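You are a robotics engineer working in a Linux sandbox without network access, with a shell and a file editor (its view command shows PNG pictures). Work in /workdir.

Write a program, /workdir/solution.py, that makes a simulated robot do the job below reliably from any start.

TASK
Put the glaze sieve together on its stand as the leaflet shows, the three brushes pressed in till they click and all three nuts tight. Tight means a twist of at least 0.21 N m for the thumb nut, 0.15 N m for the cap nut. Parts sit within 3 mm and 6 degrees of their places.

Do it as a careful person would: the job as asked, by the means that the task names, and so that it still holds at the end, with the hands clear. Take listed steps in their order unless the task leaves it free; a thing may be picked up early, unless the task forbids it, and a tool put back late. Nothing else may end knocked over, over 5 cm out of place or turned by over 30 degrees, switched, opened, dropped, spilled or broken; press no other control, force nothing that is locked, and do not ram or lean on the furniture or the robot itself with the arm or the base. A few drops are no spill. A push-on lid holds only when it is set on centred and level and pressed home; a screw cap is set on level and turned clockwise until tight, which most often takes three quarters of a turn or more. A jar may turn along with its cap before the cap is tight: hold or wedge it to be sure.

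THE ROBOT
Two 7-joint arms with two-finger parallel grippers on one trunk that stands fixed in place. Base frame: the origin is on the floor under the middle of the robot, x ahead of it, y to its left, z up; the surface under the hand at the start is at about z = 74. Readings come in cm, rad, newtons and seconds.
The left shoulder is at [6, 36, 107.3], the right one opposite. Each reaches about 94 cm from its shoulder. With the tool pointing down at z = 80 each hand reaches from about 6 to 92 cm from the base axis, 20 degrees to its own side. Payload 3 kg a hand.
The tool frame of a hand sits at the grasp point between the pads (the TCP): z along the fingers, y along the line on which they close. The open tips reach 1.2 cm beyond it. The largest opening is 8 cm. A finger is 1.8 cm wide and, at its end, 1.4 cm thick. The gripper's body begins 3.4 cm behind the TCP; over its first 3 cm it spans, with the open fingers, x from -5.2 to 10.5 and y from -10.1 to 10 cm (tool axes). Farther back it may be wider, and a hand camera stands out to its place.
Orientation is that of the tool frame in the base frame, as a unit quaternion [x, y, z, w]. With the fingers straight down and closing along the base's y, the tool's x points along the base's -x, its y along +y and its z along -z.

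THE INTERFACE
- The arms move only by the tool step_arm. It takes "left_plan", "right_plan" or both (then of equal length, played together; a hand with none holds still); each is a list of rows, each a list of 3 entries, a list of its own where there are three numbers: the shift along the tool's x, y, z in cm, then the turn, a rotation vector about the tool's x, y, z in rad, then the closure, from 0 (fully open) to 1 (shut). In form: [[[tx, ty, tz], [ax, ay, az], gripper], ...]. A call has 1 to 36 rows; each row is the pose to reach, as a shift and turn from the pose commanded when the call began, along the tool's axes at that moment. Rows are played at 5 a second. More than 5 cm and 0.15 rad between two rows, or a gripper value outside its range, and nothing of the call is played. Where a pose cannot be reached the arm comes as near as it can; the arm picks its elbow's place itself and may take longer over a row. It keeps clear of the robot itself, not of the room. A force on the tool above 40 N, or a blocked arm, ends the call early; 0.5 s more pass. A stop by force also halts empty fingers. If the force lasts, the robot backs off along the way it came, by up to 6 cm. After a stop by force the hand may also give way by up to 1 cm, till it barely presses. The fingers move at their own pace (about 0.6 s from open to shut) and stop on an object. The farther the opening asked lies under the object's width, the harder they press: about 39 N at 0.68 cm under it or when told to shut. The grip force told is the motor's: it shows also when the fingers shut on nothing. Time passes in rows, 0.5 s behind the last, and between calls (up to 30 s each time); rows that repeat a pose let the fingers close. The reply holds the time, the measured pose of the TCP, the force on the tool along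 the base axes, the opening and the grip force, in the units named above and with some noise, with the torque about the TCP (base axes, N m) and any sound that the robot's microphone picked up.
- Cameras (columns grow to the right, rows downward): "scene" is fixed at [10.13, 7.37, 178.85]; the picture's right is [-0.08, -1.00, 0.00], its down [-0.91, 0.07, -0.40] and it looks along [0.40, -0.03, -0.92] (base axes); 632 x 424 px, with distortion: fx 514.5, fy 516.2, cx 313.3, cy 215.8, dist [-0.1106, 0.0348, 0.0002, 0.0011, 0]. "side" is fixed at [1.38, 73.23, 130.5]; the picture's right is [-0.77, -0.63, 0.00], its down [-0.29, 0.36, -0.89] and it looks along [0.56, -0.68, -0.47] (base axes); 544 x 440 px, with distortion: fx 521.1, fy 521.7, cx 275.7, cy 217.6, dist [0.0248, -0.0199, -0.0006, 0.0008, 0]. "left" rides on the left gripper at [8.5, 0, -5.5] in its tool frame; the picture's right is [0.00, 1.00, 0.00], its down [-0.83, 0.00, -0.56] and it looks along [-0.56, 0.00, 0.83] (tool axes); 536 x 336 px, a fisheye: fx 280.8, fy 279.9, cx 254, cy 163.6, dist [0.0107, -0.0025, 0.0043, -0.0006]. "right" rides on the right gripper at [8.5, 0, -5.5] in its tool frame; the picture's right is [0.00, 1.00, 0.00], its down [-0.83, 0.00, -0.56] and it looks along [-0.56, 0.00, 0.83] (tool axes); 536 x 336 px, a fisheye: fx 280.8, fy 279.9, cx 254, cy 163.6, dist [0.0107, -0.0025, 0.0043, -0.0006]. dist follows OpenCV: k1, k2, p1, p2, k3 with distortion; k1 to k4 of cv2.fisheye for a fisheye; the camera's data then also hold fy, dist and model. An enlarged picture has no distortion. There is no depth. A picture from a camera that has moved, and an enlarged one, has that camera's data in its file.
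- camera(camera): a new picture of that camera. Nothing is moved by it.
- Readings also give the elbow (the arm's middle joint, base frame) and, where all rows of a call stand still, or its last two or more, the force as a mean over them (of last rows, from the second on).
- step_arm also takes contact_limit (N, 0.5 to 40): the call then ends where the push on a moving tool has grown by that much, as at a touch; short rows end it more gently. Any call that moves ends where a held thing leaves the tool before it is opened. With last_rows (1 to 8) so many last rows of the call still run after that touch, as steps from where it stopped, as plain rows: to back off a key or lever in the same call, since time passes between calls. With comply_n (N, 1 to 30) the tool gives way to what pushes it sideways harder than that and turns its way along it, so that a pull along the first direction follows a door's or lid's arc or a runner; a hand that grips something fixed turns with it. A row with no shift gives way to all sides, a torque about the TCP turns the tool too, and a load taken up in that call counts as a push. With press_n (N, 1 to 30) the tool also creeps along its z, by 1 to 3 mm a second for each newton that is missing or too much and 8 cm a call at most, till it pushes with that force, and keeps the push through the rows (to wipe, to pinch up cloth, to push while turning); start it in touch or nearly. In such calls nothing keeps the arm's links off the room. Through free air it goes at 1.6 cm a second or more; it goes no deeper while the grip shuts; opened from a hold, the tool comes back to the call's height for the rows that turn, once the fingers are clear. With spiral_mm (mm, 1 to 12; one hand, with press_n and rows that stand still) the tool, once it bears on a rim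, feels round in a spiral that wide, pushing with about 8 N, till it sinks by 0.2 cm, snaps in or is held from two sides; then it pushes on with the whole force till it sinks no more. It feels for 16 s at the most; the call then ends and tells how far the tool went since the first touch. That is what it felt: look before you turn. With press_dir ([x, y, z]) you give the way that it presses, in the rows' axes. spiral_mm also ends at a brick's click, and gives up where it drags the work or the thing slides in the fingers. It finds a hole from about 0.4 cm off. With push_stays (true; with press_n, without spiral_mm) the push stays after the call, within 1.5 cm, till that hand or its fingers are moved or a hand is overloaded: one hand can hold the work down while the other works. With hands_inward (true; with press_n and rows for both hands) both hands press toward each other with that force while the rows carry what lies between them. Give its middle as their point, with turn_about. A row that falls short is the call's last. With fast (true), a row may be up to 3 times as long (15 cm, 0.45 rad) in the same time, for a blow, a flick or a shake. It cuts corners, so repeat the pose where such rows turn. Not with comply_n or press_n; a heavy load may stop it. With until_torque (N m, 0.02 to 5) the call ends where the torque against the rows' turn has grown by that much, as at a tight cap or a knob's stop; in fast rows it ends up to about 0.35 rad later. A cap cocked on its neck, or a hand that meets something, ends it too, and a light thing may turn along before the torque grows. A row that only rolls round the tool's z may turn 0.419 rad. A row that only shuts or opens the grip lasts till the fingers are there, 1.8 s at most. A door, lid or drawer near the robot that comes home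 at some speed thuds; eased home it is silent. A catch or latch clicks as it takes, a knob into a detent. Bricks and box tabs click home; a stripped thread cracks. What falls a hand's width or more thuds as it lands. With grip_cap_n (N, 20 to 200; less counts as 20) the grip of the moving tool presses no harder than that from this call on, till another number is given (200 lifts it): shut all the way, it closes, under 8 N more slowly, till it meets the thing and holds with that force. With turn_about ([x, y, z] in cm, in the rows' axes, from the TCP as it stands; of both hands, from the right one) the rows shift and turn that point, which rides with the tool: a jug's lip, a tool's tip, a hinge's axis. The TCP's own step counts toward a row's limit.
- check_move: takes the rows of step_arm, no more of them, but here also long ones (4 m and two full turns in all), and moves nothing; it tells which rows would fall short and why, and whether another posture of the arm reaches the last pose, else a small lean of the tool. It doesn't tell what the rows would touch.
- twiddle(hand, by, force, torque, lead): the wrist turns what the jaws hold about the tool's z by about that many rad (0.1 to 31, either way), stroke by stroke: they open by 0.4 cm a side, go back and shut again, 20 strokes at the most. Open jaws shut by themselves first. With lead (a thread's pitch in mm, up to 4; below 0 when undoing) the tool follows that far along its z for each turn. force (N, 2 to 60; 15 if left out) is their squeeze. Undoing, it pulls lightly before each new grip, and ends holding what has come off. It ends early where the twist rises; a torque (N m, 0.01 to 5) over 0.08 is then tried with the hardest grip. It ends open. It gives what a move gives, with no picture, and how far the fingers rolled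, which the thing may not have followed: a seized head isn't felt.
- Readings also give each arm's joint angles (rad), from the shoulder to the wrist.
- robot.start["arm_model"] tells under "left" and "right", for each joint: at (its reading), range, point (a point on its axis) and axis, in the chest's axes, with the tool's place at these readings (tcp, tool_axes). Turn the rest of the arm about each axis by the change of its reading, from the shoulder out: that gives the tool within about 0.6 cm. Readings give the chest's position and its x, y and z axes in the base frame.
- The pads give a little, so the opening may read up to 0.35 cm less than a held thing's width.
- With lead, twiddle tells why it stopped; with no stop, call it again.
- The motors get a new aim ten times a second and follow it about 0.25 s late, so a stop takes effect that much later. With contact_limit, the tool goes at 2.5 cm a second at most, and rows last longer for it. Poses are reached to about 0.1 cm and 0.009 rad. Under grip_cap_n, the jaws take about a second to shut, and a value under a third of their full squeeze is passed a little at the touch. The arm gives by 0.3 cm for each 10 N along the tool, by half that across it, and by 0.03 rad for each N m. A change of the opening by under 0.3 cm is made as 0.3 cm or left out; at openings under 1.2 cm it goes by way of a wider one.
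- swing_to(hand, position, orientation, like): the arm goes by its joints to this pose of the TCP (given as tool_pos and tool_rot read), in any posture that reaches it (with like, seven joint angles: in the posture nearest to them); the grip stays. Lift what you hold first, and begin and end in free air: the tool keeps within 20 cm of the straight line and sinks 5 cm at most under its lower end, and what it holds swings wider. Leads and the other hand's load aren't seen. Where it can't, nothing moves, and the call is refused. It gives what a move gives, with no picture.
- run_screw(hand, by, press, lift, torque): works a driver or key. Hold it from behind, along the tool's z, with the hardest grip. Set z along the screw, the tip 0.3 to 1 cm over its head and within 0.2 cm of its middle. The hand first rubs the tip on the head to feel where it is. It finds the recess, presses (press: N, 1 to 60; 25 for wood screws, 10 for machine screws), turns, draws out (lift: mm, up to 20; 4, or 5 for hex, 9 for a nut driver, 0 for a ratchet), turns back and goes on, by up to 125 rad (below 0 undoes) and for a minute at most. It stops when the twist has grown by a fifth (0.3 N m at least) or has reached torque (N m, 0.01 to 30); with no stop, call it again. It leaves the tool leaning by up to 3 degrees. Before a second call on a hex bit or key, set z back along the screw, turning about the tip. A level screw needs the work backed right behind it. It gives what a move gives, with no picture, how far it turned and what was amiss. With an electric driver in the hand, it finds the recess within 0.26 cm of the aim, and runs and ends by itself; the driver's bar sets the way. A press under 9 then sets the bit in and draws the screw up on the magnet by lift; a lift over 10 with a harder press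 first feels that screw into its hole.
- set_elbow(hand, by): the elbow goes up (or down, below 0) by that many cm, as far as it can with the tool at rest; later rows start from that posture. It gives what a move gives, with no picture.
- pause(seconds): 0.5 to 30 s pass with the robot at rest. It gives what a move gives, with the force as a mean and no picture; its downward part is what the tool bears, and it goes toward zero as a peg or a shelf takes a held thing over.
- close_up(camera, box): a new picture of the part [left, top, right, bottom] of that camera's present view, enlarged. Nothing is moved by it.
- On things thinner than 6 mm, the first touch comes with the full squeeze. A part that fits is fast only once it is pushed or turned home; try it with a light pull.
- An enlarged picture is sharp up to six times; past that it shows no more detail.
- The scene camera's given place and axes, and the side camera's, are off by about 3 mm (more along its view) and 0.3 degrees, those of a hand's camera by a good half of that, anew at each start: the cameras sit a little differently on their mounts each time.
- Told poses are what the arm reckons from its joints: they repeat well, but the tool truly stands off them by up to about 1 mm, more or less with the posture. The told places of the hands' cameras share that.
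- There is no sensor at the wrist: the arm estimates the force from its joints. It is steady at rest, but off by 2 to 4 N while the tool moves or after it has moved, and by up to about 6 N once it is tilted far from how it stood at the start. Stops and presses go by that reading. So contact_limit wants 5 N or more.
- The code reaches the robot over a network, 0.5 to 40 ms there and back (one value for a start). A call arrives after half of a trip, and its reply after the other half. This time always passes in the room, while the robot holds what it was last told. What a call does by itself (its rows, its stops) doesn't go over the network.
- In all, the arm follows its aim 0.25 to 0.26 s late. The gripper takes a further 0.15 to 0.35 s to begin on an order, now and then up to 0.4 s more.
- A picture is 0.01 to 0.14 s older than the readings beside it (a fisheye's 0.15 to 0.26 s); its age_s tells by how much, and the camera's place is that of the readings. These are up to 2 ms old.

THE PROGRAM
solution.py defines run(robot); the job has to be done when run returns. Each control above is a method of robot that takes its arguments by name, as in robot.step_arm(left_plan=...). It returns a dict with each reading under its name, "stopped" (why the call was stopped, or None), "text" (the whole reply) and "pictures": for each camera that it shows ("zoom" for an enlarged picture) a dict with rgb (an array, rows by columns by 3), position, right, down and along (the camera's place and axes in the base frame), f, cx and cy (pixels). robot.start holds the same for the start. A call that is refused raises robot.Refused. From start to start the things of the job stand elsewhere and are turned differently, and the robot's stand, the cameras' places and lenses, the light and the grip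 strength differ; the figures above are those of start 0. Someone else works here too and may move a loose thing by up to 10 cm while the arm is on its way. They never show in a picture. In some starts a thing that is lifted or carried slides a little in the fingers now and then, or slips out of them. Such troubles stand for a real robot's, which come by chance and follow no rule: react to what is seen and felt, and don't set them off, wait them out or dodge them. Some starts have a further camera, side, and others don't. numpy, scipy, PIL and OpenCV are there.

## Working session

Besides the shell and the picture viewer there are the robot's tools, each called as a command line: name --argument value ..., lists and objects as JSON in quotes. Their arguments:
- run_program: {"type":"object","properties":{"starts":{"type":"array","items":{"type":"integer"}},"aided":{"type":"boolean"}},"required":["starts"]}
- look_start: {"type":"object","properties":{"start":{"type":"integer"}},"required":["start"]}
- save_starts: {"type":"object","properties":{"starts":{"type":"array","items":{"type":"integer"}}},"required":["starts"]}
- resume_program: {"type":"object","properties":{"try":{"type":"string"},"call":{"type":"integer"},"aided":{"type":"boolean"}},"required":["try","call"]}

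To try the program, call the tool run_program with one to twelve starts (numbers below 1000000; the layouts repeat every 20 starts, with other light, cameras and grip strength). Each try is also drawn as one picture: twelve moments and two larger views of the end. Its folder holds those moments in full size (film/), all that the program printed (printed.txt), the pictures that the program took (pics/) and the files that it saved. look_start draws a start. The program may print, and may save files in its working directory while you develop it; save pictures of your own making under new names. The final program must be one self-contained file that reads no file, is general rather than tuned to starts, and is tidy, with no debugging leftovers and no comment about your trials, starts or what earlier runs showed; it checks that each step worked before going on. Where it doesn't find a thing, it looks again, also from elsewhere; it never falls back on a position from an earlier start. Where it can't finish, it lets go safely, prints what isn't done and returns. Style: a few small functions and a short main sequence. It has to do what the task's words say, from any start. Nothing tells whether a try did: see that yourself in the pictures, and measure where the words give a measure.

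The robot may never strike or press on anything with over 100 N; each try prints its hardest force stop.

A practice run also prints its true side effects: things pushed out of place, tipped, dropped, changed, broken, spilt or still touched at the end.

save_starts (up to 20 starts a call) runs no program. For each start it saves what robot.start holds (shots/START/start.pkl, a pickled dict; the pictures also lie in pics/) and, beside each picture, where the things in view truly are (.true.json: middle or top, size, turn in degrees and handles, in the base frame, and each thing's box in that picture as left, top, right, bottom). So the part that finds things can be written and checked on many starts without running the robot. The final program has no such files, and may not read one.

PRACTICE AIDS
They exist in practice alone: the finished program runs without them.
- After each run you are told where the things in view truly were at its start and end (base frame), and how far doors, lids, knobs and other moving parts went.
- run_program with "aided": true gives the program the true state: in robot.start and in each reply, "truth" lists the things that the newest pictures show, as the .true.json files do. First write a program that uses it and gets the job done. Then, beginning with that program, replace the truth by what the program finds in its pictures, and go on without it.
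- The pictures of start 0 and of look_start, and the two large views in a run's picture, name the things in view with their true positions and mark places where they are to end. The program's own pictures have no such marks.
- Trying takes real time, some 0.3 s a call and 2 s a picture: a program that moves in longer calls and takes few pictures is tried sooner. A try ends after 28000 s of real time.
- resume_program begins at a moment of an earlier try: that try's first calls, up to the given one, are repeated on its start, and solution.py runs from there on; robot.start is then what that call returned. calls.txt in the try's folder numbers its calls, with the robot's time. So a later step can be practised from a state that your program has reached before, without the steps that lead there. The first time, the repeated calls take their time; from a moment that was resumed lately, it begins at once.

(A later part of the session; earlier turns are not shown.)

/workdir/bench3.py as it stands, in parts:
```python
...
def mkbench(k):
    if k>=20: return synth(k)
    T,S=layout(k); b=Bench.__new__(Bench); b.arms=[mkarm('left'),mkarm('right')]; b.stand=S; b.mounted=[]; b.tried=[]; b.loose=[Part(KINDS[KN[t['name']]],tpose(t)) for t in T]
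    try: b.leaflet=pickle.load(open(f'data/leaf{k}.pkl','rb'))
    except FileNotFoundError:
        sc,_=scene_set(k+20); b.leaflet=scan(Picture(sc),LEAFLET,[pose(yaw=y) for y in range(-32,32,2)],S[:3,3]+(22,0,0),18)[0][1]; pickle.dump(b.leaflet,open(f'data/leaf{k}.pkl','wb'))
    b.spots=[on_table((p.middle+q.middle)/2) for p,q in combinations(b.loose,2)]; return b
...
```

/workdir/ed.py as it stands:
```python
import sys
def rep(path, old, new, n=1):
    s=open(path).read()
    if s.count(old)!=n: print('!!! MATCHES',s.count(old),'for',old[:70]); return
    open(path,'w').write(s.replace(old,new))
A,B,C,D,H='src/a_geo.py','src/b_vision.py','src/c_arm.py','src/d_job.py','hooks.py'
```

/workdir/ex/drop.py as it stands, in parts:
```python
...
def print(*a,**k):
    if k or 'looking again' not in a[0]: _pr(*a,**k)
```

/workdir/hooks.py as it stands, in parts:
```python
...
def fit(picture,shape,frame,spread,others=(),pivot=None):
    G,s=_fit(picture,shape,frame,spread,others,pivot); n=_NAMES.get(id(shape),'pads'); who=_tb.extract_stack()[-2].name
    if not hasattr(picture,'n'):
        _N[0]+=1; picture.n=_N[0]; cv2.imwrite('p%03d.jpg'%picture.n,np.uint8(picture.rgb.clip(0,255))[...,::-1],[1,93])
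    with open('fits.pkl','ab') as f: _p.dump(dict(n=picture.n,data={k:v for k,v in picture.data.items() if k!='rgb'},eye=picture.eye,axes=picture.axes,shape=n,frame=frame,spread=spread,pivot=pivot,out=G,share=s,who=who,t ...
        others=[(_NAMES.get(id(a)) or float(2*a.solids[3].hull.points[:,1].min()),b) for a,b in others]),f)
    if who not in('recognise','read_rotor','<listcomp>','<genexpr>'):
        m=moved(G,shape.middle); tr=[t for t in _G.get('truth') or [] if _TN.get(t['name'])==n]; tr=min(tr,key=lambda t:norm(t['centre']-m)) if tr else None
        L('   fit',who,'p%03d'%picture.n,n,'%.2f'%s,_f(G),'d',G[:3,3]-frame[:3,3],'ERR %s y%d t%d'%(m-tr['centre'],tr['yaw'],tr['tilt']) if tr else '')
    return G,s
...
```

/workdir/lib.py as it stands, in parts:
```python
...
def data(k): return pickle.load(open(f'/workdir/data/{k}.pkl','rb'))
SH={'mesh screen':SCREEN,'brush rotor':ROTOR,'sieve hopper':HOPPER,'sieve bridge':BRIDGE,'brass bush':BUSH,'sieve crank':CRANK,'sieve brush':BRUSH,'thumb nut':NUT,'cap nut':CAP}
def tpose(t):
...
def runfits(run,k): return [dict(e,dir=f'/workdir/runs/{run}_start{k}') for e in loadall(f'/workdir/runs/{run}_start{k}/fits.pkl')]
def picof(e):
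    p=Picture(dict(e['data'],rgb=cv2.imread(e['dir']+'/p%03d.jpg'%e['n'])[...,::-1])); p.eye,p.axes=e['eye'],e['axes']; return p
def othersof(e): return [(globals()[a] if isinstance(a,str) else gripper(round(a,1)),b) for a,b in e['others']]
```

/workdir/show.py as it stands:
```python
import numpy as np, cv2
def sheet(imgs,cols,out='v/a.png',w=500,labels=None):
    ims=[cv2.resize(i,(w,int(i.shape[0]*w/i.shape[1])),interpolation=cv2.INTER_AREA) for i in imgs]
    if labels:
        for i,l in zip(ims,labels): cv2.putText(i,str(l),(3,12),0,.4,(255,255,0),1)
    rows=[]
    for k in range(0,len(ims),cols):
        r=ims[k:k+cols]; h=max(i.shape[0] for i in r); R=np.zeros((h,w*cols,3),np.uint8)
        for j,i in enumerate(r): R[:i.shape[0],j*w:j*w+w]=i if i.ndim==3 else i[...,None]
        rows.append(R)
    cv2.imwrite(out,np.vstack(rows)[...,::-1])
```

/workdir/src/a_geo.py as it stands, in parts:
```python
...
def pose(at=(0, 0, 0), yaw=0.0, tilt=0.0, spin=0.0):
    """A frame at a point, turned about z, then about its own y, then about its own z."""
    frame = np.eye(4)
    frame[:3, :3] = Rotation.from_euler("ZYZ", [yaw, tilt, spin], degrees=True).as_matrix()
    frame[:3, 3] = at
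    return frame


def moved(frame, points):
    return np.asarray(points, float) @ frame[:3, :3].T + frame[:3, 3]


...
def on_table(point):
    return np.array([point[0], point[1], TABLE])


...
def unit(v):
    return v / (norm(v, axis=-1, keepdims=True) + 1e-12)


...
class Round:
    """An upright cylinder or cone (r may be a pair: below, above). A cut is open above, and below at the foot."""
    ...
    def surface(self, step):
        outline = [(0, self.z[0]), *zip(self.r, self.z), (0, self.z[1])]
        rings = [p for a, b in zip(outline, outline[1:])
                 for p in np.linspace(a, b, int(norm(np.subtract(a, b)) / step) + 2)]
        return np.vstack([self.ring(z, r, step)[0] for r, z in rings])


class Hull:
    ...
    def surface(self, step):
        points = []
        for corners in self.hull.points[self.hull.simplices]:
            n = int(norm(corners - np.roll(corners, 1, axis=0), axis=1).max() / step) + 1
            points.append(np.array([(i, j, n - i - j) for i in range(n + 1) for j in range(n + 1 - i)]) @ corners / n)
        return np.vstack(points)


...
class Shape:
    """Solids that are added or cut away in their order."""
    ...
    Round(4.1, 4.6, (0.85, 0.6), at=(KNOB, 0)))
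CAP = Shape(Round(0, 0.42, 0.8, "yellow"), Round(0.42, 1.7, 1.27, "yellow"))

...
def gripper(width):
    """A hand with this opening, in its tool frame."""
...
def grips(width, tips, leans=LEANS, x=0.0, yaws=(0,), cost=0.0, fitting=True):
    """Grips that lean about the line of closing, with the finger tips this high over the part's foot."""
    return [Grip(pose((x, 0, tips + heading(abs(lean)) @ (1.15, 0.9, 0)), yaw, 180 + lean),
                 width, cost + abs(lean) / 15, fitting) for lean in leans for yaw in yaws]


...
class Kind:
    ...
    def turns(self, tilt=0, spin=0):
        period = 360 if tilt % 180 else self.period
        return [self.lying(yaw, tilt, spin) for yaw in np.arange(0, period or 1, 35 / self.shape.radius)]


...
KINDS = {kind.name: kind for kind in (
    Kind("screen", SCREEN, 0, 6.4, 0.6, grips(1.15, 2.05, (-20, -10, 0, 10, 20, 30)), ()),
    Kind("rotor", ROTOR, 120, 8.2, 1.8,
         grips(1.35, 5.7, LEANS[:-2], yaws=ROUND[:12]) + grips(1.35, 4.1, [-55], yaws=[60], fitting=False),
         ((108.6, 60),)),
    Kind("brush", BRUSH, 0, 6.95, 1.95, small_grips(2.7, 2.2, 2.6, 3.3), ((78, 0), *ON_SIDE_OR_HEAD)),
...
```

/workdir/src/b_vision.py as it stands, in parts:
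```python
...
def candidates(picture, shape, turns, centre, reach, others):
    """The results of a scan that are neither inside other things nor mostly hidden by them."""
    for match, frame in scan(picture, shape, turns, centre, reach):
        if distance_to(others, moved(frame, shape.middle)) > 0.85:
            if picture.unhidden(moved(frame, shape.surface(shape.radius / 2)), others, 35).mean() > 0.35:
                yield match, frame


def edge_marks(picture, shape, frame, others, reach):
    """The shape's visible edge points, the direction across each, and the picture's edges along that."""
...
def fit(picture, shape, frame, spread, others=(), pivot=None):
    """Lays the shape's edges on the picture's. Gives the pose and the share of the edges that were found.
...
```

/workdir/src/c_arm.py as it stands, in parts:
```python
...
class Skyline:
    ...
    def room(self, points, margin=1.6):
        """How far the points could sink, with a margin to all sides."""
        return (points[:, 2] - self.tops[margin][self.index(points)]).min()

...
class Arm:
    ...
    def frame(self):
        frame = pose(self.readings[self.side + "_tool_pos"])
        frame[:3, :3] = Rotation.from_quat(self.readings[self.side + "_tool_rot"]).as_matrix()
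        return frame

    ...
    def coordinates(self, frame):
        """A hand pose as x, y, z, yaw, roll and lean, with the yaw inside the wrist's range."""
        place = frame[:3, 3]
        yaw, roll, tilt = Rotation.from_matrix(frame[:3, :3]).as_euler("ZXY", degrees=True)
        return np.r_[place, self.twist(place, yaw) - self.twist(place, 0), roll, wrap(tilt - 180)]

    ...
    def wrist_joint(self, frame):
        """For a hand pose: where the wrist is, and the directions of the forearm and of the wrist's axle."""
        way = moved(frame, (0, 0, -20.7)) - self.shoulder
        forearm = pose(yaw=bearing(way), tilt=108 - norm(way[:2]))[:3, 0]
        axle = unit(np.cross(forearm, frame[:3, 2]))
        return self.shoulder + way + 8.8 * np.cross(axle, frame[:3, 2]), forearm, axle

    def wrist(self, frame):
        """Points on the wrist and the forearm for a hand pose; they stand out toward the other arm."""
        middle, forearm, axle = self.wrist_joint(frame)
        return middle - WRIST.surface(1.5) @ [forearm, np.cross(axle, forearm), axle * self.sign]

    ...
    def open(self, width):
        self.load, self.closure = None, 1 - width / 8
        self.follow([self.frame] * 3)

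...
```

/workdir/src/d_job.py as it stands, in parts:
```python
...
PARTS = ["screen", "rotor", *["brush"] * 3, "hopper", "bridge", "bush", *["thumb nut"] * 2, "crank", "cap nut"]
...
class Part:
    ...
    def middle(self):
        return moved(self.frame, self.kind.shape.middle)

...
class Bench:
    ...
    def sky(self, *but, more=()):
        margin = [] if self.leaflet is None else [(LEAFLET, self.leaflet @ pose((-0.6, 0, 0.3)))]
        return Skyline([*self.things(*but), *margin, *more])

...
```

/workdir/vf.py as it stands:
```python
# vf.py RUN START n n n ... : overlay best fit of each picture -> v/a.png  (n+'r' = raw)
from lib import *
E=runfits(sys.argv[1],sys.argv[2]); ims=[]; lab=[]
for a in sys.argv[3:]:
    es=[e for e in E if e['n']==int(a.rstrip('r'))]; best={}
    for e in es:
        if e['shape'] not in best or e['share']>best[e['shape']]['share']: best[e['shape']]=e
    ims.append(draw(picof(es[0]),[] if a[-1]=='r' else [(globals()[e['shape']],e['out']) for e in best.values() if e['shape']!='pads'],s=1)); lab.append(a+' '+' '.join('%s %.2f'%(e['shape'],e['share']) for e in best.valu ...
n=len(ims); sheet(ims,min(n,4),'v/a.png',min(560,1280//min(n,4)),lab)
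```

```bash
cd /workdir && for s in 115 116 101; do echo == $s; grep -v " r3 " runs/034_start$s/log.txt | tail -9 | cut -c1-200; done; echo == 104; ./lt 034 104 70 | uniq -f1 | grep -v "0 None" | head -20; echo == 112; ./lt 034 112 200 | grep -v "0 None\|slipped\|MOUNT" | uniq -f1 | tail -50
```

```text
== 115
 797  705    fit fit_leaning p267 BRIDGE 0.52 [ 58.72 -19.09  75.59] y99.3 t31.1 d [ 0.22 -0.15  0.  ] ERR [-2.29  9.18  1.5 ] y97 t0
 797  705    fit fit_leaning p267 BRIDGE 0.57 [ 57.15 -18.42  78.  ] y98.6 t33.6 d [ 0.11 -0.11  0.  ] ERR [-3.88  9.84  3.9 ] y97 t0
 797  705    fit fit_leaning p267 BRIDGE 0.41 [ 60.06 -22.58  74.  ] y94.6 t25.8 d [-0.07  0.12  0.  ] ERR [-0.98  6.01 -0.06] y97 t0
 797  705    fit fit_leaning p267 BRIDGE 0.55 [ 58.44 -21.42  76.56] y96.5 t29.2 d [0.17 0.1  0.  ] ERR [-2.65  7.14  2.48] y97 t0
 797  705    fit fit_leaning p267 BRIDGE 0.55 [ 58.67 -21.51  76.23] y96.4 t29.1 d [-0.01  0.04  0.  ] ERR [-2.42  7.04  2.16] y97 t0
 818  725   step_arm 596 right {} [33.38, -14.7, 98.04] F [0.2, -0.5, -0.5] w 7.97 ["right hand out of reach, approached as far as the arm can: row 3 (row 3: the arm would meet the robot's body; "]
 818  725 REFUSED step_arm row 1 steps farther than a row can; nothing moved
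 819  727   step_arm 599 right {} [33.38, -14.7, 98.03] F [0.2, -0.6, -0.5] w 7.97 ["right hand out of reach, approached as far as the arm can: row 1 (row 1: the arm would meet the robot's body; "]
 819  727 REFUSED step_arm row 1 steps farther than a row can; nothing moved
== 116
 310  248    fit fit_leaning p090 BRIDGE 0.48 [ 66.33 -21.26  74.89] y87.3 t4.7 d [0.   0.01 0.  ] ERR [-1.08 -6.51  0.89] y86 t0
 310  248    fit fit_leaning p090 BRIDGE 0.51 [ 66.94 -19.12  74.  ] y84.2 t2.8 d [ 0.03 -0.1   0.  ] ERR [-0.47 -4.29 -0.  ] y86 t0
 310  248    fit fit_leaning p090 BRIDGE 0.53 [ 66.72 -19.03  74.5 ] y84.0 t3.1 d [-0.   -0.05  0.  ] ERR [-0.7 -4.2  0.5] y86 t0
 310  248    fit fit_leaning p090 BRIDGE 0.51 [ 66.69 -18.96  74.56] y83.0 t5.3 d [0.   0.05 0.  ] ERR [-0.72 -4.11  0.56] y86 t0
 350  304   step_arm 239 right {} [34.13, -14.7, 97.95] F [1.6, -1.5, 0.5] w 7.98 ["right hand out of reach, approached as far as the arm can: row 11 (row 11: the arm would meet the robot's body"]
 356  310   step_arm 249 right {} [34.14, -14.66, 97.96] F [1.6, -0.7, 0.7] w 7.98 ["right hand out of reach, approached as far as the arm can: row 1 (row 1: the arm would meet the robot's body; "]
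 356  310 REFUSED step_arm row 1 steps farther than a row can; nothing moved
 357  312   step_arm 252 right {} [34.14, -14.66, 97.96] F [1.6, -0.7, 0.7] w 7.98 ["right hand out of reach, approached as far as the arm can: row 1 (row 1: the arm would meet the robot's body; "]
 357  312 REFUSED step_arm row 1 steps farther than a row can; nothing moved
== 101
1321 1342 set_in TROUBLE the cap nut does not go in
1329 1352   step_arm 958 right {'contact_limit': 7} [53.01, -19.13, 75.67] F [-0.1, 2.0, 2.8] w 2.48 []
1333 1357 recognise p282 cap nut r2 0.70 [ 52.99 -19.16  74.  ] y0.0 t0.0
1333 1357 look_at ok 0.25
1333 1357 stand_down ok
1337 1366 free_hands ok
1375 1434   step_arm 1007 left {} [36.93, 21.02, 98.06] F [-0.5, -0.6, -0.9] w 8.0 ['left hand out of reach, approached as far as the arm can: row 36 (row 36: joint 4, 7 at its end (1 is at the s']
1375 1434 REFUSED step_arm row 1 steps farther than a row can; nothing moved
1379 1442 free_hands ok
== 104
34 === MOUNT screen call 61
34 open_spot 88 hopper 7.0 left [ 76 11 80 -150 0 45] [ 47 -30 80 -190 0 45]
99 stand_down ok
110 open_spot 6 thumb nut 12.1 right [ 82 -8 76 191 -8 10] [ 55 4 76 121 -8 10]
142 stand_down ok
153 seat 150 screen 3.1 left [ 63 15 77 -70 -0 -20] [ 64 -13 84 -62 0 -20]
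191 === MOUNT rotor call 137
205 seat 150 rotor 0.4 right [ 61 -39 81 55 0 0] [ 64 -13 89 58 0 0]
226 DROPPED rotor from h2.1 [ 61.55 -32.32] [([61.3, -35.1, 78.9], 0)]
226 set_in TROUBLE the rotor slipped
234 seat 150 rotor 0.4 right [ 61 -36 81 54 0 0] [ 64 -13 89 58 0 0]
296 === MOUNT brush call 219
296 seat 52 brush 3.5 right [ 53 -21 77 30 0 10] [ 66 -11 84 68 -0 10]
352 === MOUNT brush call 255
352 seat 150 brush 2.5 right [ 45 -23 77 60 0 10] [ 60 -13 84 167 0 10]
375 DROPPED brush from h12.6 [ 52.87 -17.58] [([51.7, -18.5, 75.7], 0)]
375 set_in TROUBLE the brush slipped
381 seat 150 brush 3.5 right [ 52 -19 77 180 0 10] [ 60 -13 84 167 0 10]
463 === MOUNT brush call 346
463 seat 16 brush 7.2 right [ 79 -24 77 -30 0 10] [ 65 -17 84 -74 0 10]
== 112
524 open_spot 32 brush 2.6 right [ 49 -5 76 177 -0 37] [ 44 2 76 117 -0 37]
544 open_spot 28 brush 2.5 right [ 50 -5 76 -0 -0 -17] [ 43 3 76 120 -0 -17]
581 stand_down ok
581 open_spot 72 brush 2.8 right [ 43 4 76 119 -0 58] [ 48 -4 78 40 0 -20]
610 stand_down ok
610 seat 75 brush 3.2 right [ 48 -4 77 150 0 10] [ 62 -5 84 -63 0 10]
632 DROPPED brush from h10.3 [50.22 -3.95] [([43.9, -6.5, 75.7], 180)]
640 open_spot 34 brush 2.8 right [ 44 -7 76 60 0 -35] [ 44 2 76 140 0 55]
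702 stand_down ok
714 open_spot 64 brush 2.9 left [ 45 2 76 -34 -1 13] [ 48 -5 76 -134 -1 13]
750 stand_down ok
760 open_spot 60 brush 2.8 right [ 47 -5 76 44 1 -23] [ 44 3 77 140 0 55]
785 stand_down TROUBLE the right hand was held up on its way
798 stand_down ok
807 seat 140 brush 3.4 right [ 54 -26 77 60 0 10] [ 62 -5 84 -63 0 10]
909 seat 150 hopper 5.4 left [ 59 27 80 -100 0 55] [ 55 3 87 -133 0 55]
932 DROPPED hopper from h10.1 [58.08 21.31] [([63.7, 21.7, 77.0], 0)]
941 seat 150 hopper 5.6 left [ 57 25 80 -120 0 55] [ 55 3 87 -133 0 55]
1007 seat 2 bridge 5.7 right [ 76 -36 76 89 0 -24] [ 61 -4 89 87 0 -24]
1031 DROPPED bridge from h5.7 [ 74.25 -33.82] [([75.2, -33.8, 74.6], 0)]
1040 seat 2 bridge 6.7 right [ 75 -36 76 91 0 -24] [ 61 -4 89 87 0 -24]
seat 150 bush 1.4 right [ 48 -15 76 70 0 0] [61 -2 90 77 0 0]
DROPPED bush from h9.8 [ 48.88 -13.85] [([47.9, -14.8, 75.1], 0)]
seat 150 bush 1.8 right [ 48 -15 76 30 0 0] [61 -2 90 77 0 0]
seat 150 thumb nut 1.3 left [ 44 9 76 -80 0 -10] [ 61 8 91 -103 0 -10]
seat 150 thumb nut 0.6 right [ 42 -10 75 80 0 0] [ 60 -12 90 87 0 0]
DROPPED thumb nut from h12.3 [ 49.98 -10.88] [([51.7, -12.9, 74.7], 180)]
open_spot 54 thumb nut 2.9 right [ 52 -13 76 40 0 -35] [ 44 9 76 160 0 55]
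open_spot 4 thumb nut 15.3 left [ 57 -15 76 -149 -5 56] [ 41 -17 76 -99 -7 -25]
seat 150 thumb nut 1.7 right [ 52 -13 75 29 0 0] [ 60 -12 90 87 0 0]
open_spot 54 thumb nut 3.0 right [ 51 -13 76 180 0 55] [ 44 9 76 20 0 -35]
seat 150 thumb nut 1.1 right [ 52 -13 75 40 0 0] [ 60 -12 90 87 0 0]
open_spot 54 thumb nut 3.0 right [ 51 -13 76 180 0 55] [ 44 9 76 20 0 -35]
seat 150 thumb nut 1.1 right [ 52 -13 75 40 0 0] [ 60 -12 90 87 0 0]
open_spot 54 thumb nut 2.9 right [ 51 -13 76 170 -0 55] [ 44 9 76 20 0 -35]
seat 150 thumb nut 1.1 right [ 52 -13 75 40 0 0] [ 60 -12 90 87 0 0]
open_spot 54 thumb nut 3.0 right [ 51 -13 76 180 0 55] [ 44 9 76 20 0 -35]
open_spot 54 thumb nut 2.9 right [ 52 -13 76 40 0 -35] [ 44 9 76 160 0 55]
stand_down TROUBLE the right hand was held up on its way
stand_down ok
open_spot 150 thumb nut 2.5 right [ 47 -26 76 60 0 -35] [ 44 9 76 160 0 55]
stand_down TROUBLE the right hand was held up on its way
stand_down ok
seat 4 thumb nut 3.4 right [ 47 -24 76 -39 0 55] [ 60 -12 91 77 0 -35]
seat 4 crank 2.7 right [ 65 -29 75 -20 0 0] [ 60 -2 91 208 0 0]
DROPPED crank from h1.5 [ 64.62 -27.3 ] [([66.7, -28.8, 76.3], 0)]
seat 4 crank 3.9 right [ 65 -28 75 -18 0 0] [ 60 -2 91 208 0 0]
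seat 150 cap nut 1.6 right [ 50 -37 76 40 0 0] [61 -2 93 79 0 0]
DROPPED cap nut from h1.6 [ 53.58 -24.4 ] [([52.3, -26.5, 74.9], 0)]
seat 150 cap nut 1.6 right [ 52 -27 76 60 0 0] [61 -2 93 79 0 0]
```

```bash
cd /workdir && sed -i "s/if who not in('recognise',/if who not in('fit_leaning','recognise',/" hooks.py; sed -i "s/grep -v ' r3 '/grep -v ' r3 \\\\|fit_leaning'/" lg; ./lg 034 112 "DROPPED bush" 20 | tail -14; grep -B3 "held up" runs/034_start112/log.txt | grep step_arm | cut -c1-220; ./lg 034 101 "MOUNT cap" 60 | grep -v "look_at\|aim goal\|pick_up"
```

```text
1072 1154 pick_up ok
1078 1161 fit aim p263 BUSH 0.83 [61.05 -2.15 93.51] y47.9 t0.9 d [ 0.01 0.01 -0.09] ERR [ 0.05 -0.14 -0.09] y-14 t0
1078 1161 fit find_seat p263 BRIDGE 0.79 [61.03 -2.31 87. ] y86.9 t0.0 d [ 0.03 -0.09 0. ] ERR [ 0.03 -0.11 0. ] y-93 t0
1078 1161 aim goal [61.01 -2.37 89.58 77.66 -0.17 -1.06] held [-0.02 0. 2.58]
1080 1163 fit aim p264 BUSH 0.82 [61.01 -2.33 92.6 ] y47.9 t0.6 d [-0.02 0.04 -0. ] ERR [ 0.02 -0.13 -0.1 ] y-14 t1
1080 1163 fit find_seat p264 BRIDGE 0.80 [61.02 -2.33 87. ] y86.7 t0.0 d [-0.01 -0.02 0. ] ERR [ 0.02 -0.13 0. ] y-93 t0
1080 1163 aim goal [61.01 -2.41 89.58 77.66 -0.22 -0.98] held [-0.03 0.02 2.58]
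1090 1172 step_arm 846 right {'cl': 10} [61.0, -2.37, 90.0] F [0.6, -0.3, 1.7] w 2.92 ['row 36 (right hand): CONTACT
1090 1172 set_in ok
1093 1176 fit check_seated p265 BUSH 0.87 [61.06 -2.19 87.39] y48.0 t0.9 d [0.04 0.14 0.39] ERR [ 0.05 -0.01 -0.11] y-14 t2
1098 1181 fit check_seated p266 BUSH 0.87 [61.11 -2.25 87.33] y48.0 t1.1 d [0.09 0.08 0.33] ERR [ 0.09 -0.06 -0.17] y-14 t2
1098 1181 check_seated ok
1098 1181 === MOUNT thumb nut call 855
1103 1189 in_reach plan_to_seat 150 thumb nut 1.3 left [ 44. 9. 76. -80. 0. -10.] [ 61. 8. 91. -103. 0. -10.]
 747  785   step_arm 542 right {} [44.71, 0.22, 79.53] F [0.2, 2.1, 1.7] w 2.68 ['right hand out of reach, approached as far as the arm can: row 18 (row 18: joint 1, 2 at its end (1 is at the ']
1315 1493   step_arm 1080 right {} [46.32, 2.42, 80.15] F [1.0, 2.9, 2.6] w 2.88 ['right hand out of reach, approached as far as the arm can: row 26 (row 26: joint 1, 2 at its end (1 is at the ']
1510 1733   step_arm 1264 right {} [44.78, 1.97, 77.61] F [0.7, 1.4, 2.2] w 2.84 ['right hand out of reach, approached as far as the arm can: row 26 (row 26: joint 1, 2 at its end (1 is at the ']
1053 1112 === MOUNT cap nut call 814
1054 1112 in_reach plan_to_seat 150 cap nut 2.7 left [ 47. 17. 76. -20. 0. -20.] [ 56. 7. 93. -75. 0. -20.]
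1060 1123 recognise p260 cap nut r2 0.74 [46.89 17.38 74. ] y0.0 t0.0
1065 1132 step_arm 828 left {} [50.4, 13.62, 93.4] F [0.5, -0.4, -0.2] w 3.11 ['heard: thud']
1066 1133 DROPPED cap nut from h17.6 [50.4 13.62] [([41.0, -26.3, 74.9], 180)]
1066 1133 set_in TROUBLE the cap nut slipped
1069 1139 free_hands ok
1071 1139 in_reach plan_to_seat 150 cap nut 2.1 right [ 41. -26. 76. 60. 0. 0.] [56. 7. 93. 85. 0. 0.]
1077 1151 recognise p263 cap nut r2 0.70 [ 40.82 -26.54 74. ] y0.0 t0.0
1078 1151 in_reach plan_to_seat 150 cap nut 1.7 right [ 41. -27. 76. 60. 0. 0.] [56. 7. 93. 85. 0. 0.]
1081 1158 recognise p264 cap nut r2 0.73 [ 40.8 -26.57 74. ] y0.0 t0.0
1095 1176 fit aim p265 CAP 0.66 [56.27 7.38 93.47] y25.6 t0.5 d [-0.04 0.1 -0.03] ERR [-0.02 -0.31 -0.08] y-103 t180
1095 1176 fit find_seat p265 ROTOR 0.67 [56.24 7.2 82.2 ] y-21.1 t0.0 d [-0.04 -0.2 0. ] ERR [ 0.01 0. -0.05] y-119 t0
1098 1178 fit aim p266 CAP 0.65 [56.23 7.26 92.57] y25.6 t0.2 d [-0.02 0.05 -0.03] ERR [-0.06 -0.24 -0.08] y-103 t180
1098 1178 fit find_seat p266 ROTOR 0.69 [56.23 7.2 82.2 ] y-19.5 t0.0 d [-0.01 0. 0. ] ERR [ 0.01 0.03 -0.05] y-119 t0
1101 1180 step_arm 869 right {'cl': 10} [56.24, 7.12, 93.45] F [0.8, -0.4, 1.0] w 2.5 ['row 7 (right hand): CONTACT
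1103 1183 fit aim p267 CAP 0.65 [56.2 7.14 93.45] y25.7 t0.5 d [-0.02 0.01 -0.04] ERR [-0.09 -0.25 -0.1 ] y-103 t180
1103 1183 fit find_seat p267 ROTOR 0.66 [56.22 7.17 82.2 ] y-19.2 t0.0 d [-0. -0.03 0. ] ERR [ 0.01 -0. -0.05] y-119 t0
1106 1185 fit aim p268 CAP 0.65 [56.27 7.24 92.58] y25.8 t0.7 d [-0.01 0.02 0. ] ERR [-0.02 -0.17 -0.17] y-103 t179
1106 1185 fit find_seat p268 ROTOR 0.71 [56.23 7.12 82.2 ] y-17.6 t0.0 d [ 0.01 -0.05 0. ] ERR [ 0.02 -0.03 -0.05] y-119 t0
1111 1191 step_arm 882 right {'cl': 10} [56.29, 6.97, 93.46] F [-0.3, 2.5, 2.4] w 2.5 ['row 7 (right hand): CONTACT
1144 1208 step_arm 883 right {'press_n': 9} [56.3, 6.74, 93.49] F [1.1, 3.4, 9.1] w 2.5 ['the right tool went since the first touch: [-0.01, -0.26, 0.03]']
1147 1211 fit aim p269 CAP 0.64 [56.22 7.02 93.01] y26.5 t0.2 d [ 0.01 0.01 -0.05] ERR [ 0.03 -0.18 -0.14] y-102 t179
1147 1211 fit find_seat p269 ROTOR 0.78 [56.13 6.99 82.2 ] y-20.4 t0.0 d [-0.1 -0.13 0. ] ERR [ 0.01 -0.1 -0.05] y-124 t1
1149 1212 fit aim p270 CAP 0.65 [56.2 7.15 92.52] y26.6 t3.5 d [-0.02 0.12 -0.06] ERR [-0.09 -0.1 -0.23] y-102 t179
1149 1212 fit find_seat p270 ROTOR 0.77 [56.13 6.94 82.2 ] y-20.0 t0.0 d [ 0. -0.05 0. ] ERR [ 0.01 -0.15 -0.05] y-124 t1
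1152 1216 step_arm 891 right {'cl': 10} [56.13, 6.78, 93.49] F [0.2, 0.9, 1.5] w 2.5 ['row 8 (right hand): CONTACT
1185 1233 step_arm 892 right {'press_n': 9} [56.18, 6.57, 93.51] F [1.3, 3.0, 9.8] w 2.5 ['the right tool went since the first touch: [0.03, -0.26, 0.03]']
1187 1234 set_in TROUBLE the cap nut does not go in
1194 1244 step_arm 897 right {'cl': 7} [53.03, -19.22, 75.62] F [-0.2, -0.1, 0.9] w 2.5 []
1198 1248 recognise p271 cap nut r2 0.71 [ 53.02 -19.17 74. ] y0.0 t0.0
1198 1248 stand_down ok
1202 1258 free_hands ok
1204 1258 in_reach plan_to_seat 150 cap nut 1.9 right [ 53. -19. 76. 70. 0. 0.] [56. 7. 93. 85. 0. 0.]
1210 1270 recognise p275 cap nut r2 0.72 [ 52.89 -19.15 74. ] y0.0 t0.0
1222 1284 fit aim p276 CAP 0.67 [56.31 7.5 93.39] y15.1 t0.7 d [ 0.01 0.14 -0.06] ERR [-0.09 -0.2 -0.16] y-86 t180
1222 1284 fit find_seat p276 ROTOR 0.37 [56.19 7.36 82.2 ] y-22.2 t0.0 d [-0.09 -0.04 0. ] ERR [ 0.06 0.45 -0.05] y-130 t2
1224 1286 fit aim p277 CAP 0.69 [56.28 7.57 92.48] y15.1 t3.3 d [ 0.03 0.12 -0.06] ERR [-0. -0.07 -0.27] y-86 t179
1224 1286 fit find_seat p277 ROTOR 0.42 [56.24 7.47 82.2 ] y-22.7 t0.0 d [-0.03 0.07 0. ] ERR [ 0.11 0.55 -0.05] y-130 t2
1229 1291 step_arm 933 right {'cl': 10} [56.19, 7.43, 93.52] F [0.0, 0.8, 1.7] w 2.48 ['row 8 (right hand): CONTACT
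1232 1293 fit aim p278 CAP 0.70 [56.2 7.44 93.41] y15.2 t0.3 d [-0.02 0.05 -0.03] ERR [ 0.01 -0.06 -0.24] y-86 t176
1232 1293 fit find_seat p278 ROTOR 0.53 [56.18 7.32 82.2 ] y-23.8 t0.0 d [-0.06 -0.16 0. ] ERR [ 0.04 0.28 -0.05] y-130 t1
```

```bash
cd /workdir && cat > resid.py <<'E'
import re,glob,sys,collections,numpy as np
R=collections.defaultdict(list); C=collections.defaultdict(list)
for f in sorted(glob.glob('runs/0*_start*/log.txt')):
    if f[5:8]<sys.argv[1]: continue
    for l in open(f):
        if 'MOUNT' in l: name=l.split('MOUNT ')[1].split(' call')[0]
        elif 'aim goal' in l: g=float(l.split('[')[1].split()[2])
        elif "'contact_limit': 10" in l or "'press_n': 9" in l: z=float(l.split('[')[1].split(']')[0].split(',')[2])
        elif 'set_in ok' in l: R[name].append(z-g)
        elif 'fit check_seated' in l: c=[float(x) for x in l.split(' d [')[1].split(']')[0].split()]
        elif 'check_seated ok' in l: C[name].append(c)
for k in R:
    c=np.array(C[k]); print(k,len(R[k]),'resid',np.percentile(R[k],[0,50]).round(2),np.sort(R[k])[-4:].round(2),'seen dz',np.percentile(c[:,2],[0,50]).round(2),np.sort(c[:,2])[-4:].round(2),'dxy',np.sort(np.hypot(c[:,0],c[:,1]))[-3:].round(2))
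E
python3 resid.py 025; python3 vf.py 034 101 260r 263r 264r 265r 260 263 264 265
```

```text
screen 31 resid [-0.06 -0.01] [0.05 0.12 0.16 0.17] seen dz [-0.08 -0.01] [0.03 0.12 0.13 0.16] dxy [0.09 0.11 0.13]
rotor 27 resid [-0.14 -0.09] [-0.04 -0.03 -0.01  0.01] seen dz [-0.11 -0.07] [-0.03 -0.03 -0.02 -0.02] dxy [0.09 0.11 0.11]
brush 63 resid [-0.16 -0.01] [0.19 0.23 0.3  0.53] seen dz [-0.06  0.06] [0.25 0.26 0.27 0.28] dxy [0.18 0.19 0.36]
hopper 8 resid [-0.26 -0.22] [-0.21 -0.19 -0.19 -0.18] seen dz [-0.08 -0.06] [-0.05 -0.05 -0.03 -0.02] dxy [0.1  0.11 0.14]
bridge 8 resid [-0.1  -0.04] [-0.04 -0.02 -0.01  0.02] seen dz [-0.07 -0.02] [-0.02 -0.01  0.01  0.02] dxy [0.06 0.08 0.09]
bush 7 resid [-0.06 -0.02] [-0.02 -0.01  0.01  0.42] seen dz [-0.06  0.  ] [-0.    0.01  0.05  0.33] dxy [0.09 0.12 0.12]
thumb nut 13 resid [-0.13 -0.09] [-0.06 -0.06 -0.04 -0.03] seen dz [-0.13 -0.09] [-0.05 -0.05 -0.04 -0.04] dxy [0.07 0.11 0.14]
crank 6 resid [-0.18 -0.1 ] [-0.11 -0.1  -0.07 -0.02] seen dz [-0.19 -0.08] [-0.12 -0.04 -0.03 -0.02] dxy [0.05 0.08 0.12]
cap nut 5 resid [-0.12 -0.05] [-0.06 -0.05 -0.03  0.01] seen dz [-0.12 -0.06] [-0.07 -0.06 -0.04 -0.01] dxy [0.14 0.18 0.19]
```

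View /workdir/v/a.png

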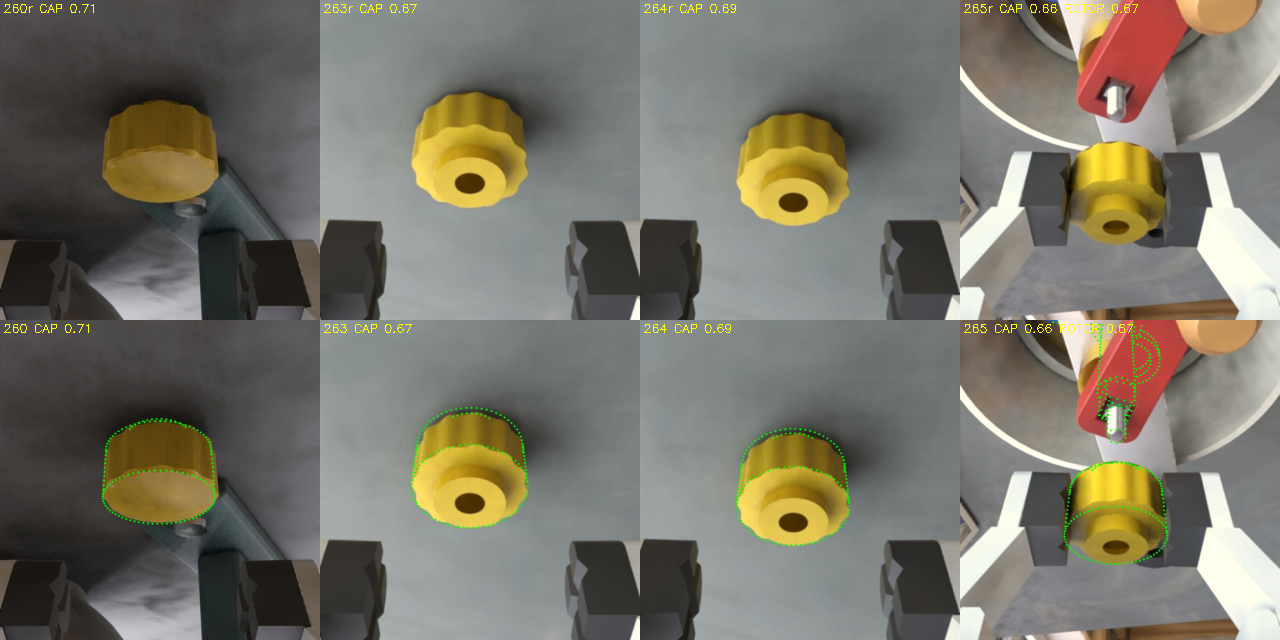

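```bash
cd /workdir && python3 - <<'E'
from ed import *
rep(A,'CAP = Shape(Round(0, 0.42, 0.8, "yellow"), Round(0.42, 1.7, 1.27, "yellow"))','CAP = Shape(Round(0, 0.42, 0.8, "yellow"), Round(0, 0.42, 0.32, cut=True), Round(0.42, 1.7, 1.27, "yellow"))')
E
cat > t24.py <<'E'
from lib import *
TN={'CAP':('cap nut','cap nut'),'NUT':('thumb nut','thumb nut'),'BRUSH':('sieve brush','brush'),'BUSH':('brass bush','bush')}
seen=Counter()
for run,k in (('034',101),('034',112),('034',109),('033',104),('033',109)):
    E=runfits(run,k); done=set()
    for e in sorted(E,key=lambda e:-e['share']):
        if e['who']!='recognise' or e['shape'] not in TN or (e['n'],e['shape']) in done or not e['truth']: continue
        done.add((e['n'],e['shape'])); kind=KINDS[TN[e['shape']][1]]; m=moved(e['out'],kind.shape.middle)
        t=[t for t in e['truth'] if t['name']==TN[e['shape']][0] and norm(t['centre']-m)<1.2]
        if not t or t[0]['tilt'] not in (0,180): continue
        el=int(np.degrees(np.arccos(unit(e['eye']-m)[2]))//20); key=(e['shape'],t[0]['tilt'],e['eye'][2]>140,el); seen[key]+=1
        if seen[key]>1: continue
        p=picof(e); oth=othersof(e); s=''
        for tilt in (0,180):
            c=list(islice(candidates(p,kind.shape,kind.turns(tilt),on_table(m),2,oth),1))
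            if not c: s+=' | -'; continue
            G,sh=fit(p,kind.shape,c[0][1],(.15,.15,0,0,0,0),oth); n=len(edge_marks(p,kind.shape,G,oth,.1)[0]); s+=' | m%.2f s%.2f n%d'%(c[0][0],sh,n)
        print(*key,k,e['n'],s)
E
OMP_NUM_THREADS=1 python3 t24.py | sort
```

```text
BRUSH 0 False 0 101 79  | m0.72 s0.78 n165 | m0.49 s0.41 n220
BRUSH 0 False 1 101 132  | m0.79 s0.77 n216 | m0.57 s0.26 n254
BRUSH 0 False 2 112 128  | m0.73 s0.70 n244 | m0.32 s0.37 n278
BRUSH 0 True 0 101 111  | m0.83 s0.74 n166 | m0.65 s0.40 n237
BRUSH 0 True 1 112 85  | m0.79 s0.78 n225 | m0.57 s0.38 n269
BRUSH 180 False 0 112 121  | m0.33 s0.40 n122 | m0.91 s0.80 n182
BRUSH 180 False 1 104 227  | m0.25 s0.47 n245 | m0.59 s0.72 n264
BRUSH 180 False 2 112 120  | m0.13 s0.33 n243 | m0.61 s0.68 n277
BRUSH 180 False 3 112 155  | - | m0.39 s0.64 n230
BRUSH 180 True 0 112 130  | m0.72 s0.46 n156 | m0.90 s0.73 n259
BUSH 0 False 2 101 191  | m0.84 s0.80 n194 | m0.63 s0.33 n291
BUSH 0 True 0 112 171  | m0.91 s0.66 n169 | m0.82 s0.37 n299
BUSH 0 True 1 101 192  | m0.81 s0.73 n196 | m0.74 s0.49 n323
CAP 0 False 0 112 368  | m0.94 s0.57 n95 | m0.64 s0.25 n216
CAP 0 False 1 112 359  | m0.86 s0.55 n127 | m0.58 s0.32 n234
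CAP 0 False 2 101 260  | m0.81 s0.72 n140 | m0.45 s0.46 n209
CAP 0 True 0 112 401  | m0.89 s0.72 n105 | m0.61 s0.38 n207
CAP 0 True 1 101 71  | m0.91 s0.74 n127 | m0.65 s0.42 n235
CAP 180 False 2 101 264  | m0.80 s0.68 n135 | m0.71 s0.66 n227
CAP 180 True 0 101 261  | m0.91 s0.67 n105 | m0.79 s0.65 n210
NUT 0 False 1 112 43  | m0.82 s0.64 n154 | m0.65 s0.47 n228
NUT 0 False 2 101 224  | m0.71 s0.66 n155 | m0.60 s0.44 n229
NUT 0 True 0 101 213  | m0.60 s0.76 n147 | m0.57 s0.45 n215
NUT 0 True 1 109 141  | m0.79 s0.76 n166 | m0.65 s0.46 n241
NUT 180 False 0 112 361  | m0.65 s0.57 n162 | m0.69 s0.68 n239
NUT 180 False 1 112 330  | m0.68 s0.62 n162 | m0.66 s0.70 n236
NUT 180 False 2 112 291  | m0.59 s0.46 n155 | m0.66 s0.68 n231
NUT 180 False 3 112 307  | m0.28 s0.65 n161 | m0.46 s0.73 n199
NUT 180 True 0 112 309  | m0.58 s0.61 n149 | m0.61 s0.69 n217
```

```bash
cd /workdir && ./lg 034 104 "MOUNT brush call 346" 12; cat > t25.py <<'E'
from bench3 import *
b=mkbench(4)
for n in PARTS[:4]:
    p=min((p for p in b.loose if p.kind.name==n),key=lambda p:p.middle[0]); b.loose.remove(p); p.frame=b.stand@pose((0,0,p.kind.seat),90); b.mounted.append(p)
part=[p for p in b.loose if p.kind.name=='brush'][0]; b.loose=[part]; part.frame=pose((83.3,-18.7,74)); sky=b.sky(part); print(b.leaflet[:3,3],moved(inv(b.leaflet),part.middle))
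arm=b.arms[1]
for g in part.kind.grips[4:8]:
  for yaw in range(-40,21,10):
    h=part.frame@pose(yaw=yaw)@g.hand; P=moved(h,gripper(g.opening).surface(.7)); print(round(arm.coordinates(h)[5]),yaw,'%.1f %.1f'%(sky.room(P,.4),sky.room(arm.wrist(h),.8)),'%.1f'%norm(arm.wrist_joint(h)[0]-arm.shoulder),end=' | ')
  print()
E
python3 t25.py
```

```text
 463 463 === MOUNT brush call 346
 466 463 in_reach plan_to_seat 16 brush 7.2 right [ 79. -24. 77. -30. 0. 10.] [ 65. -17. 84. -74. 0. 10.]
 473 478 recognise p127 brush r2 0.79 [ 79.1 -23.79 74. ] y0.0 t0.0
 473 478 look_at ok 0.07
 475 482 pick_up ok
 479 487 DROPPED brush from h8.3 [ 73.62 -21.06] [([83.3, -18.7, 75.7], 180)]
 479 487 set_in TROUBLE the brush slipped
 483 496 free_hands ok
 519 496 in_reach plan_to_seat 0 None
 519 496 in_reach plan_to_open_spot 0 None
 519 496 in_reach plan_to_open_spot 0 None
 519 496 in_reach plan_to_open_spot 0 None
[ 85.34 -20.02  74.  ] [-2.27  0.85  1.67]
0 -40 -1.1 4.6 71.0 | 0 -30 1.0 4.6 71.0 | 0 -20 1.7 4.6 71.0 | 0 -10 2.0 4.6 71.0 | 0 0 1.3 4.6 71.0 | 0 10 0.0 4.6 71.0 | 0 20 -1.9 4.6 71.0 | 
10 -40 -2.1 8.5 73.2 | 10 -30 0.2 8.3 73.6 | 10 -20 0.2 8.1 74.0 | 10 -10 -0.1 7.9 74.3 | 10 0 -0.1 7.6 74.5 | 10 10 -0.9 7.4 74.6 | 10 20 -3.1 7.1 74.5 | 
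20 -40 -3.1 11.4 75.6 | 20 -30 -1.7 11.1 76.5 | 20 -20 -1.7 10.6 77.3 | 20 -10 -1.7 10.0 77.8 | 20 0 -1.7 9.5 78.2 | 20 10 -1.9 9.0 78.4 | 20 20 -4.0 8.1 78.3 | 
27 -40 -3.8 13.0 77.4 | 27 -30 -3.0 12.1 78.6 | 27 -20 -3.0 11.6 79.6 | 27 -10 -3.0 11.0 80.4 | 27 0 -3.0 10.2 80.9 | 27 10 -2.9 9.2 81.1 | 27 20 -4.7 8.5 81.0 | 
```

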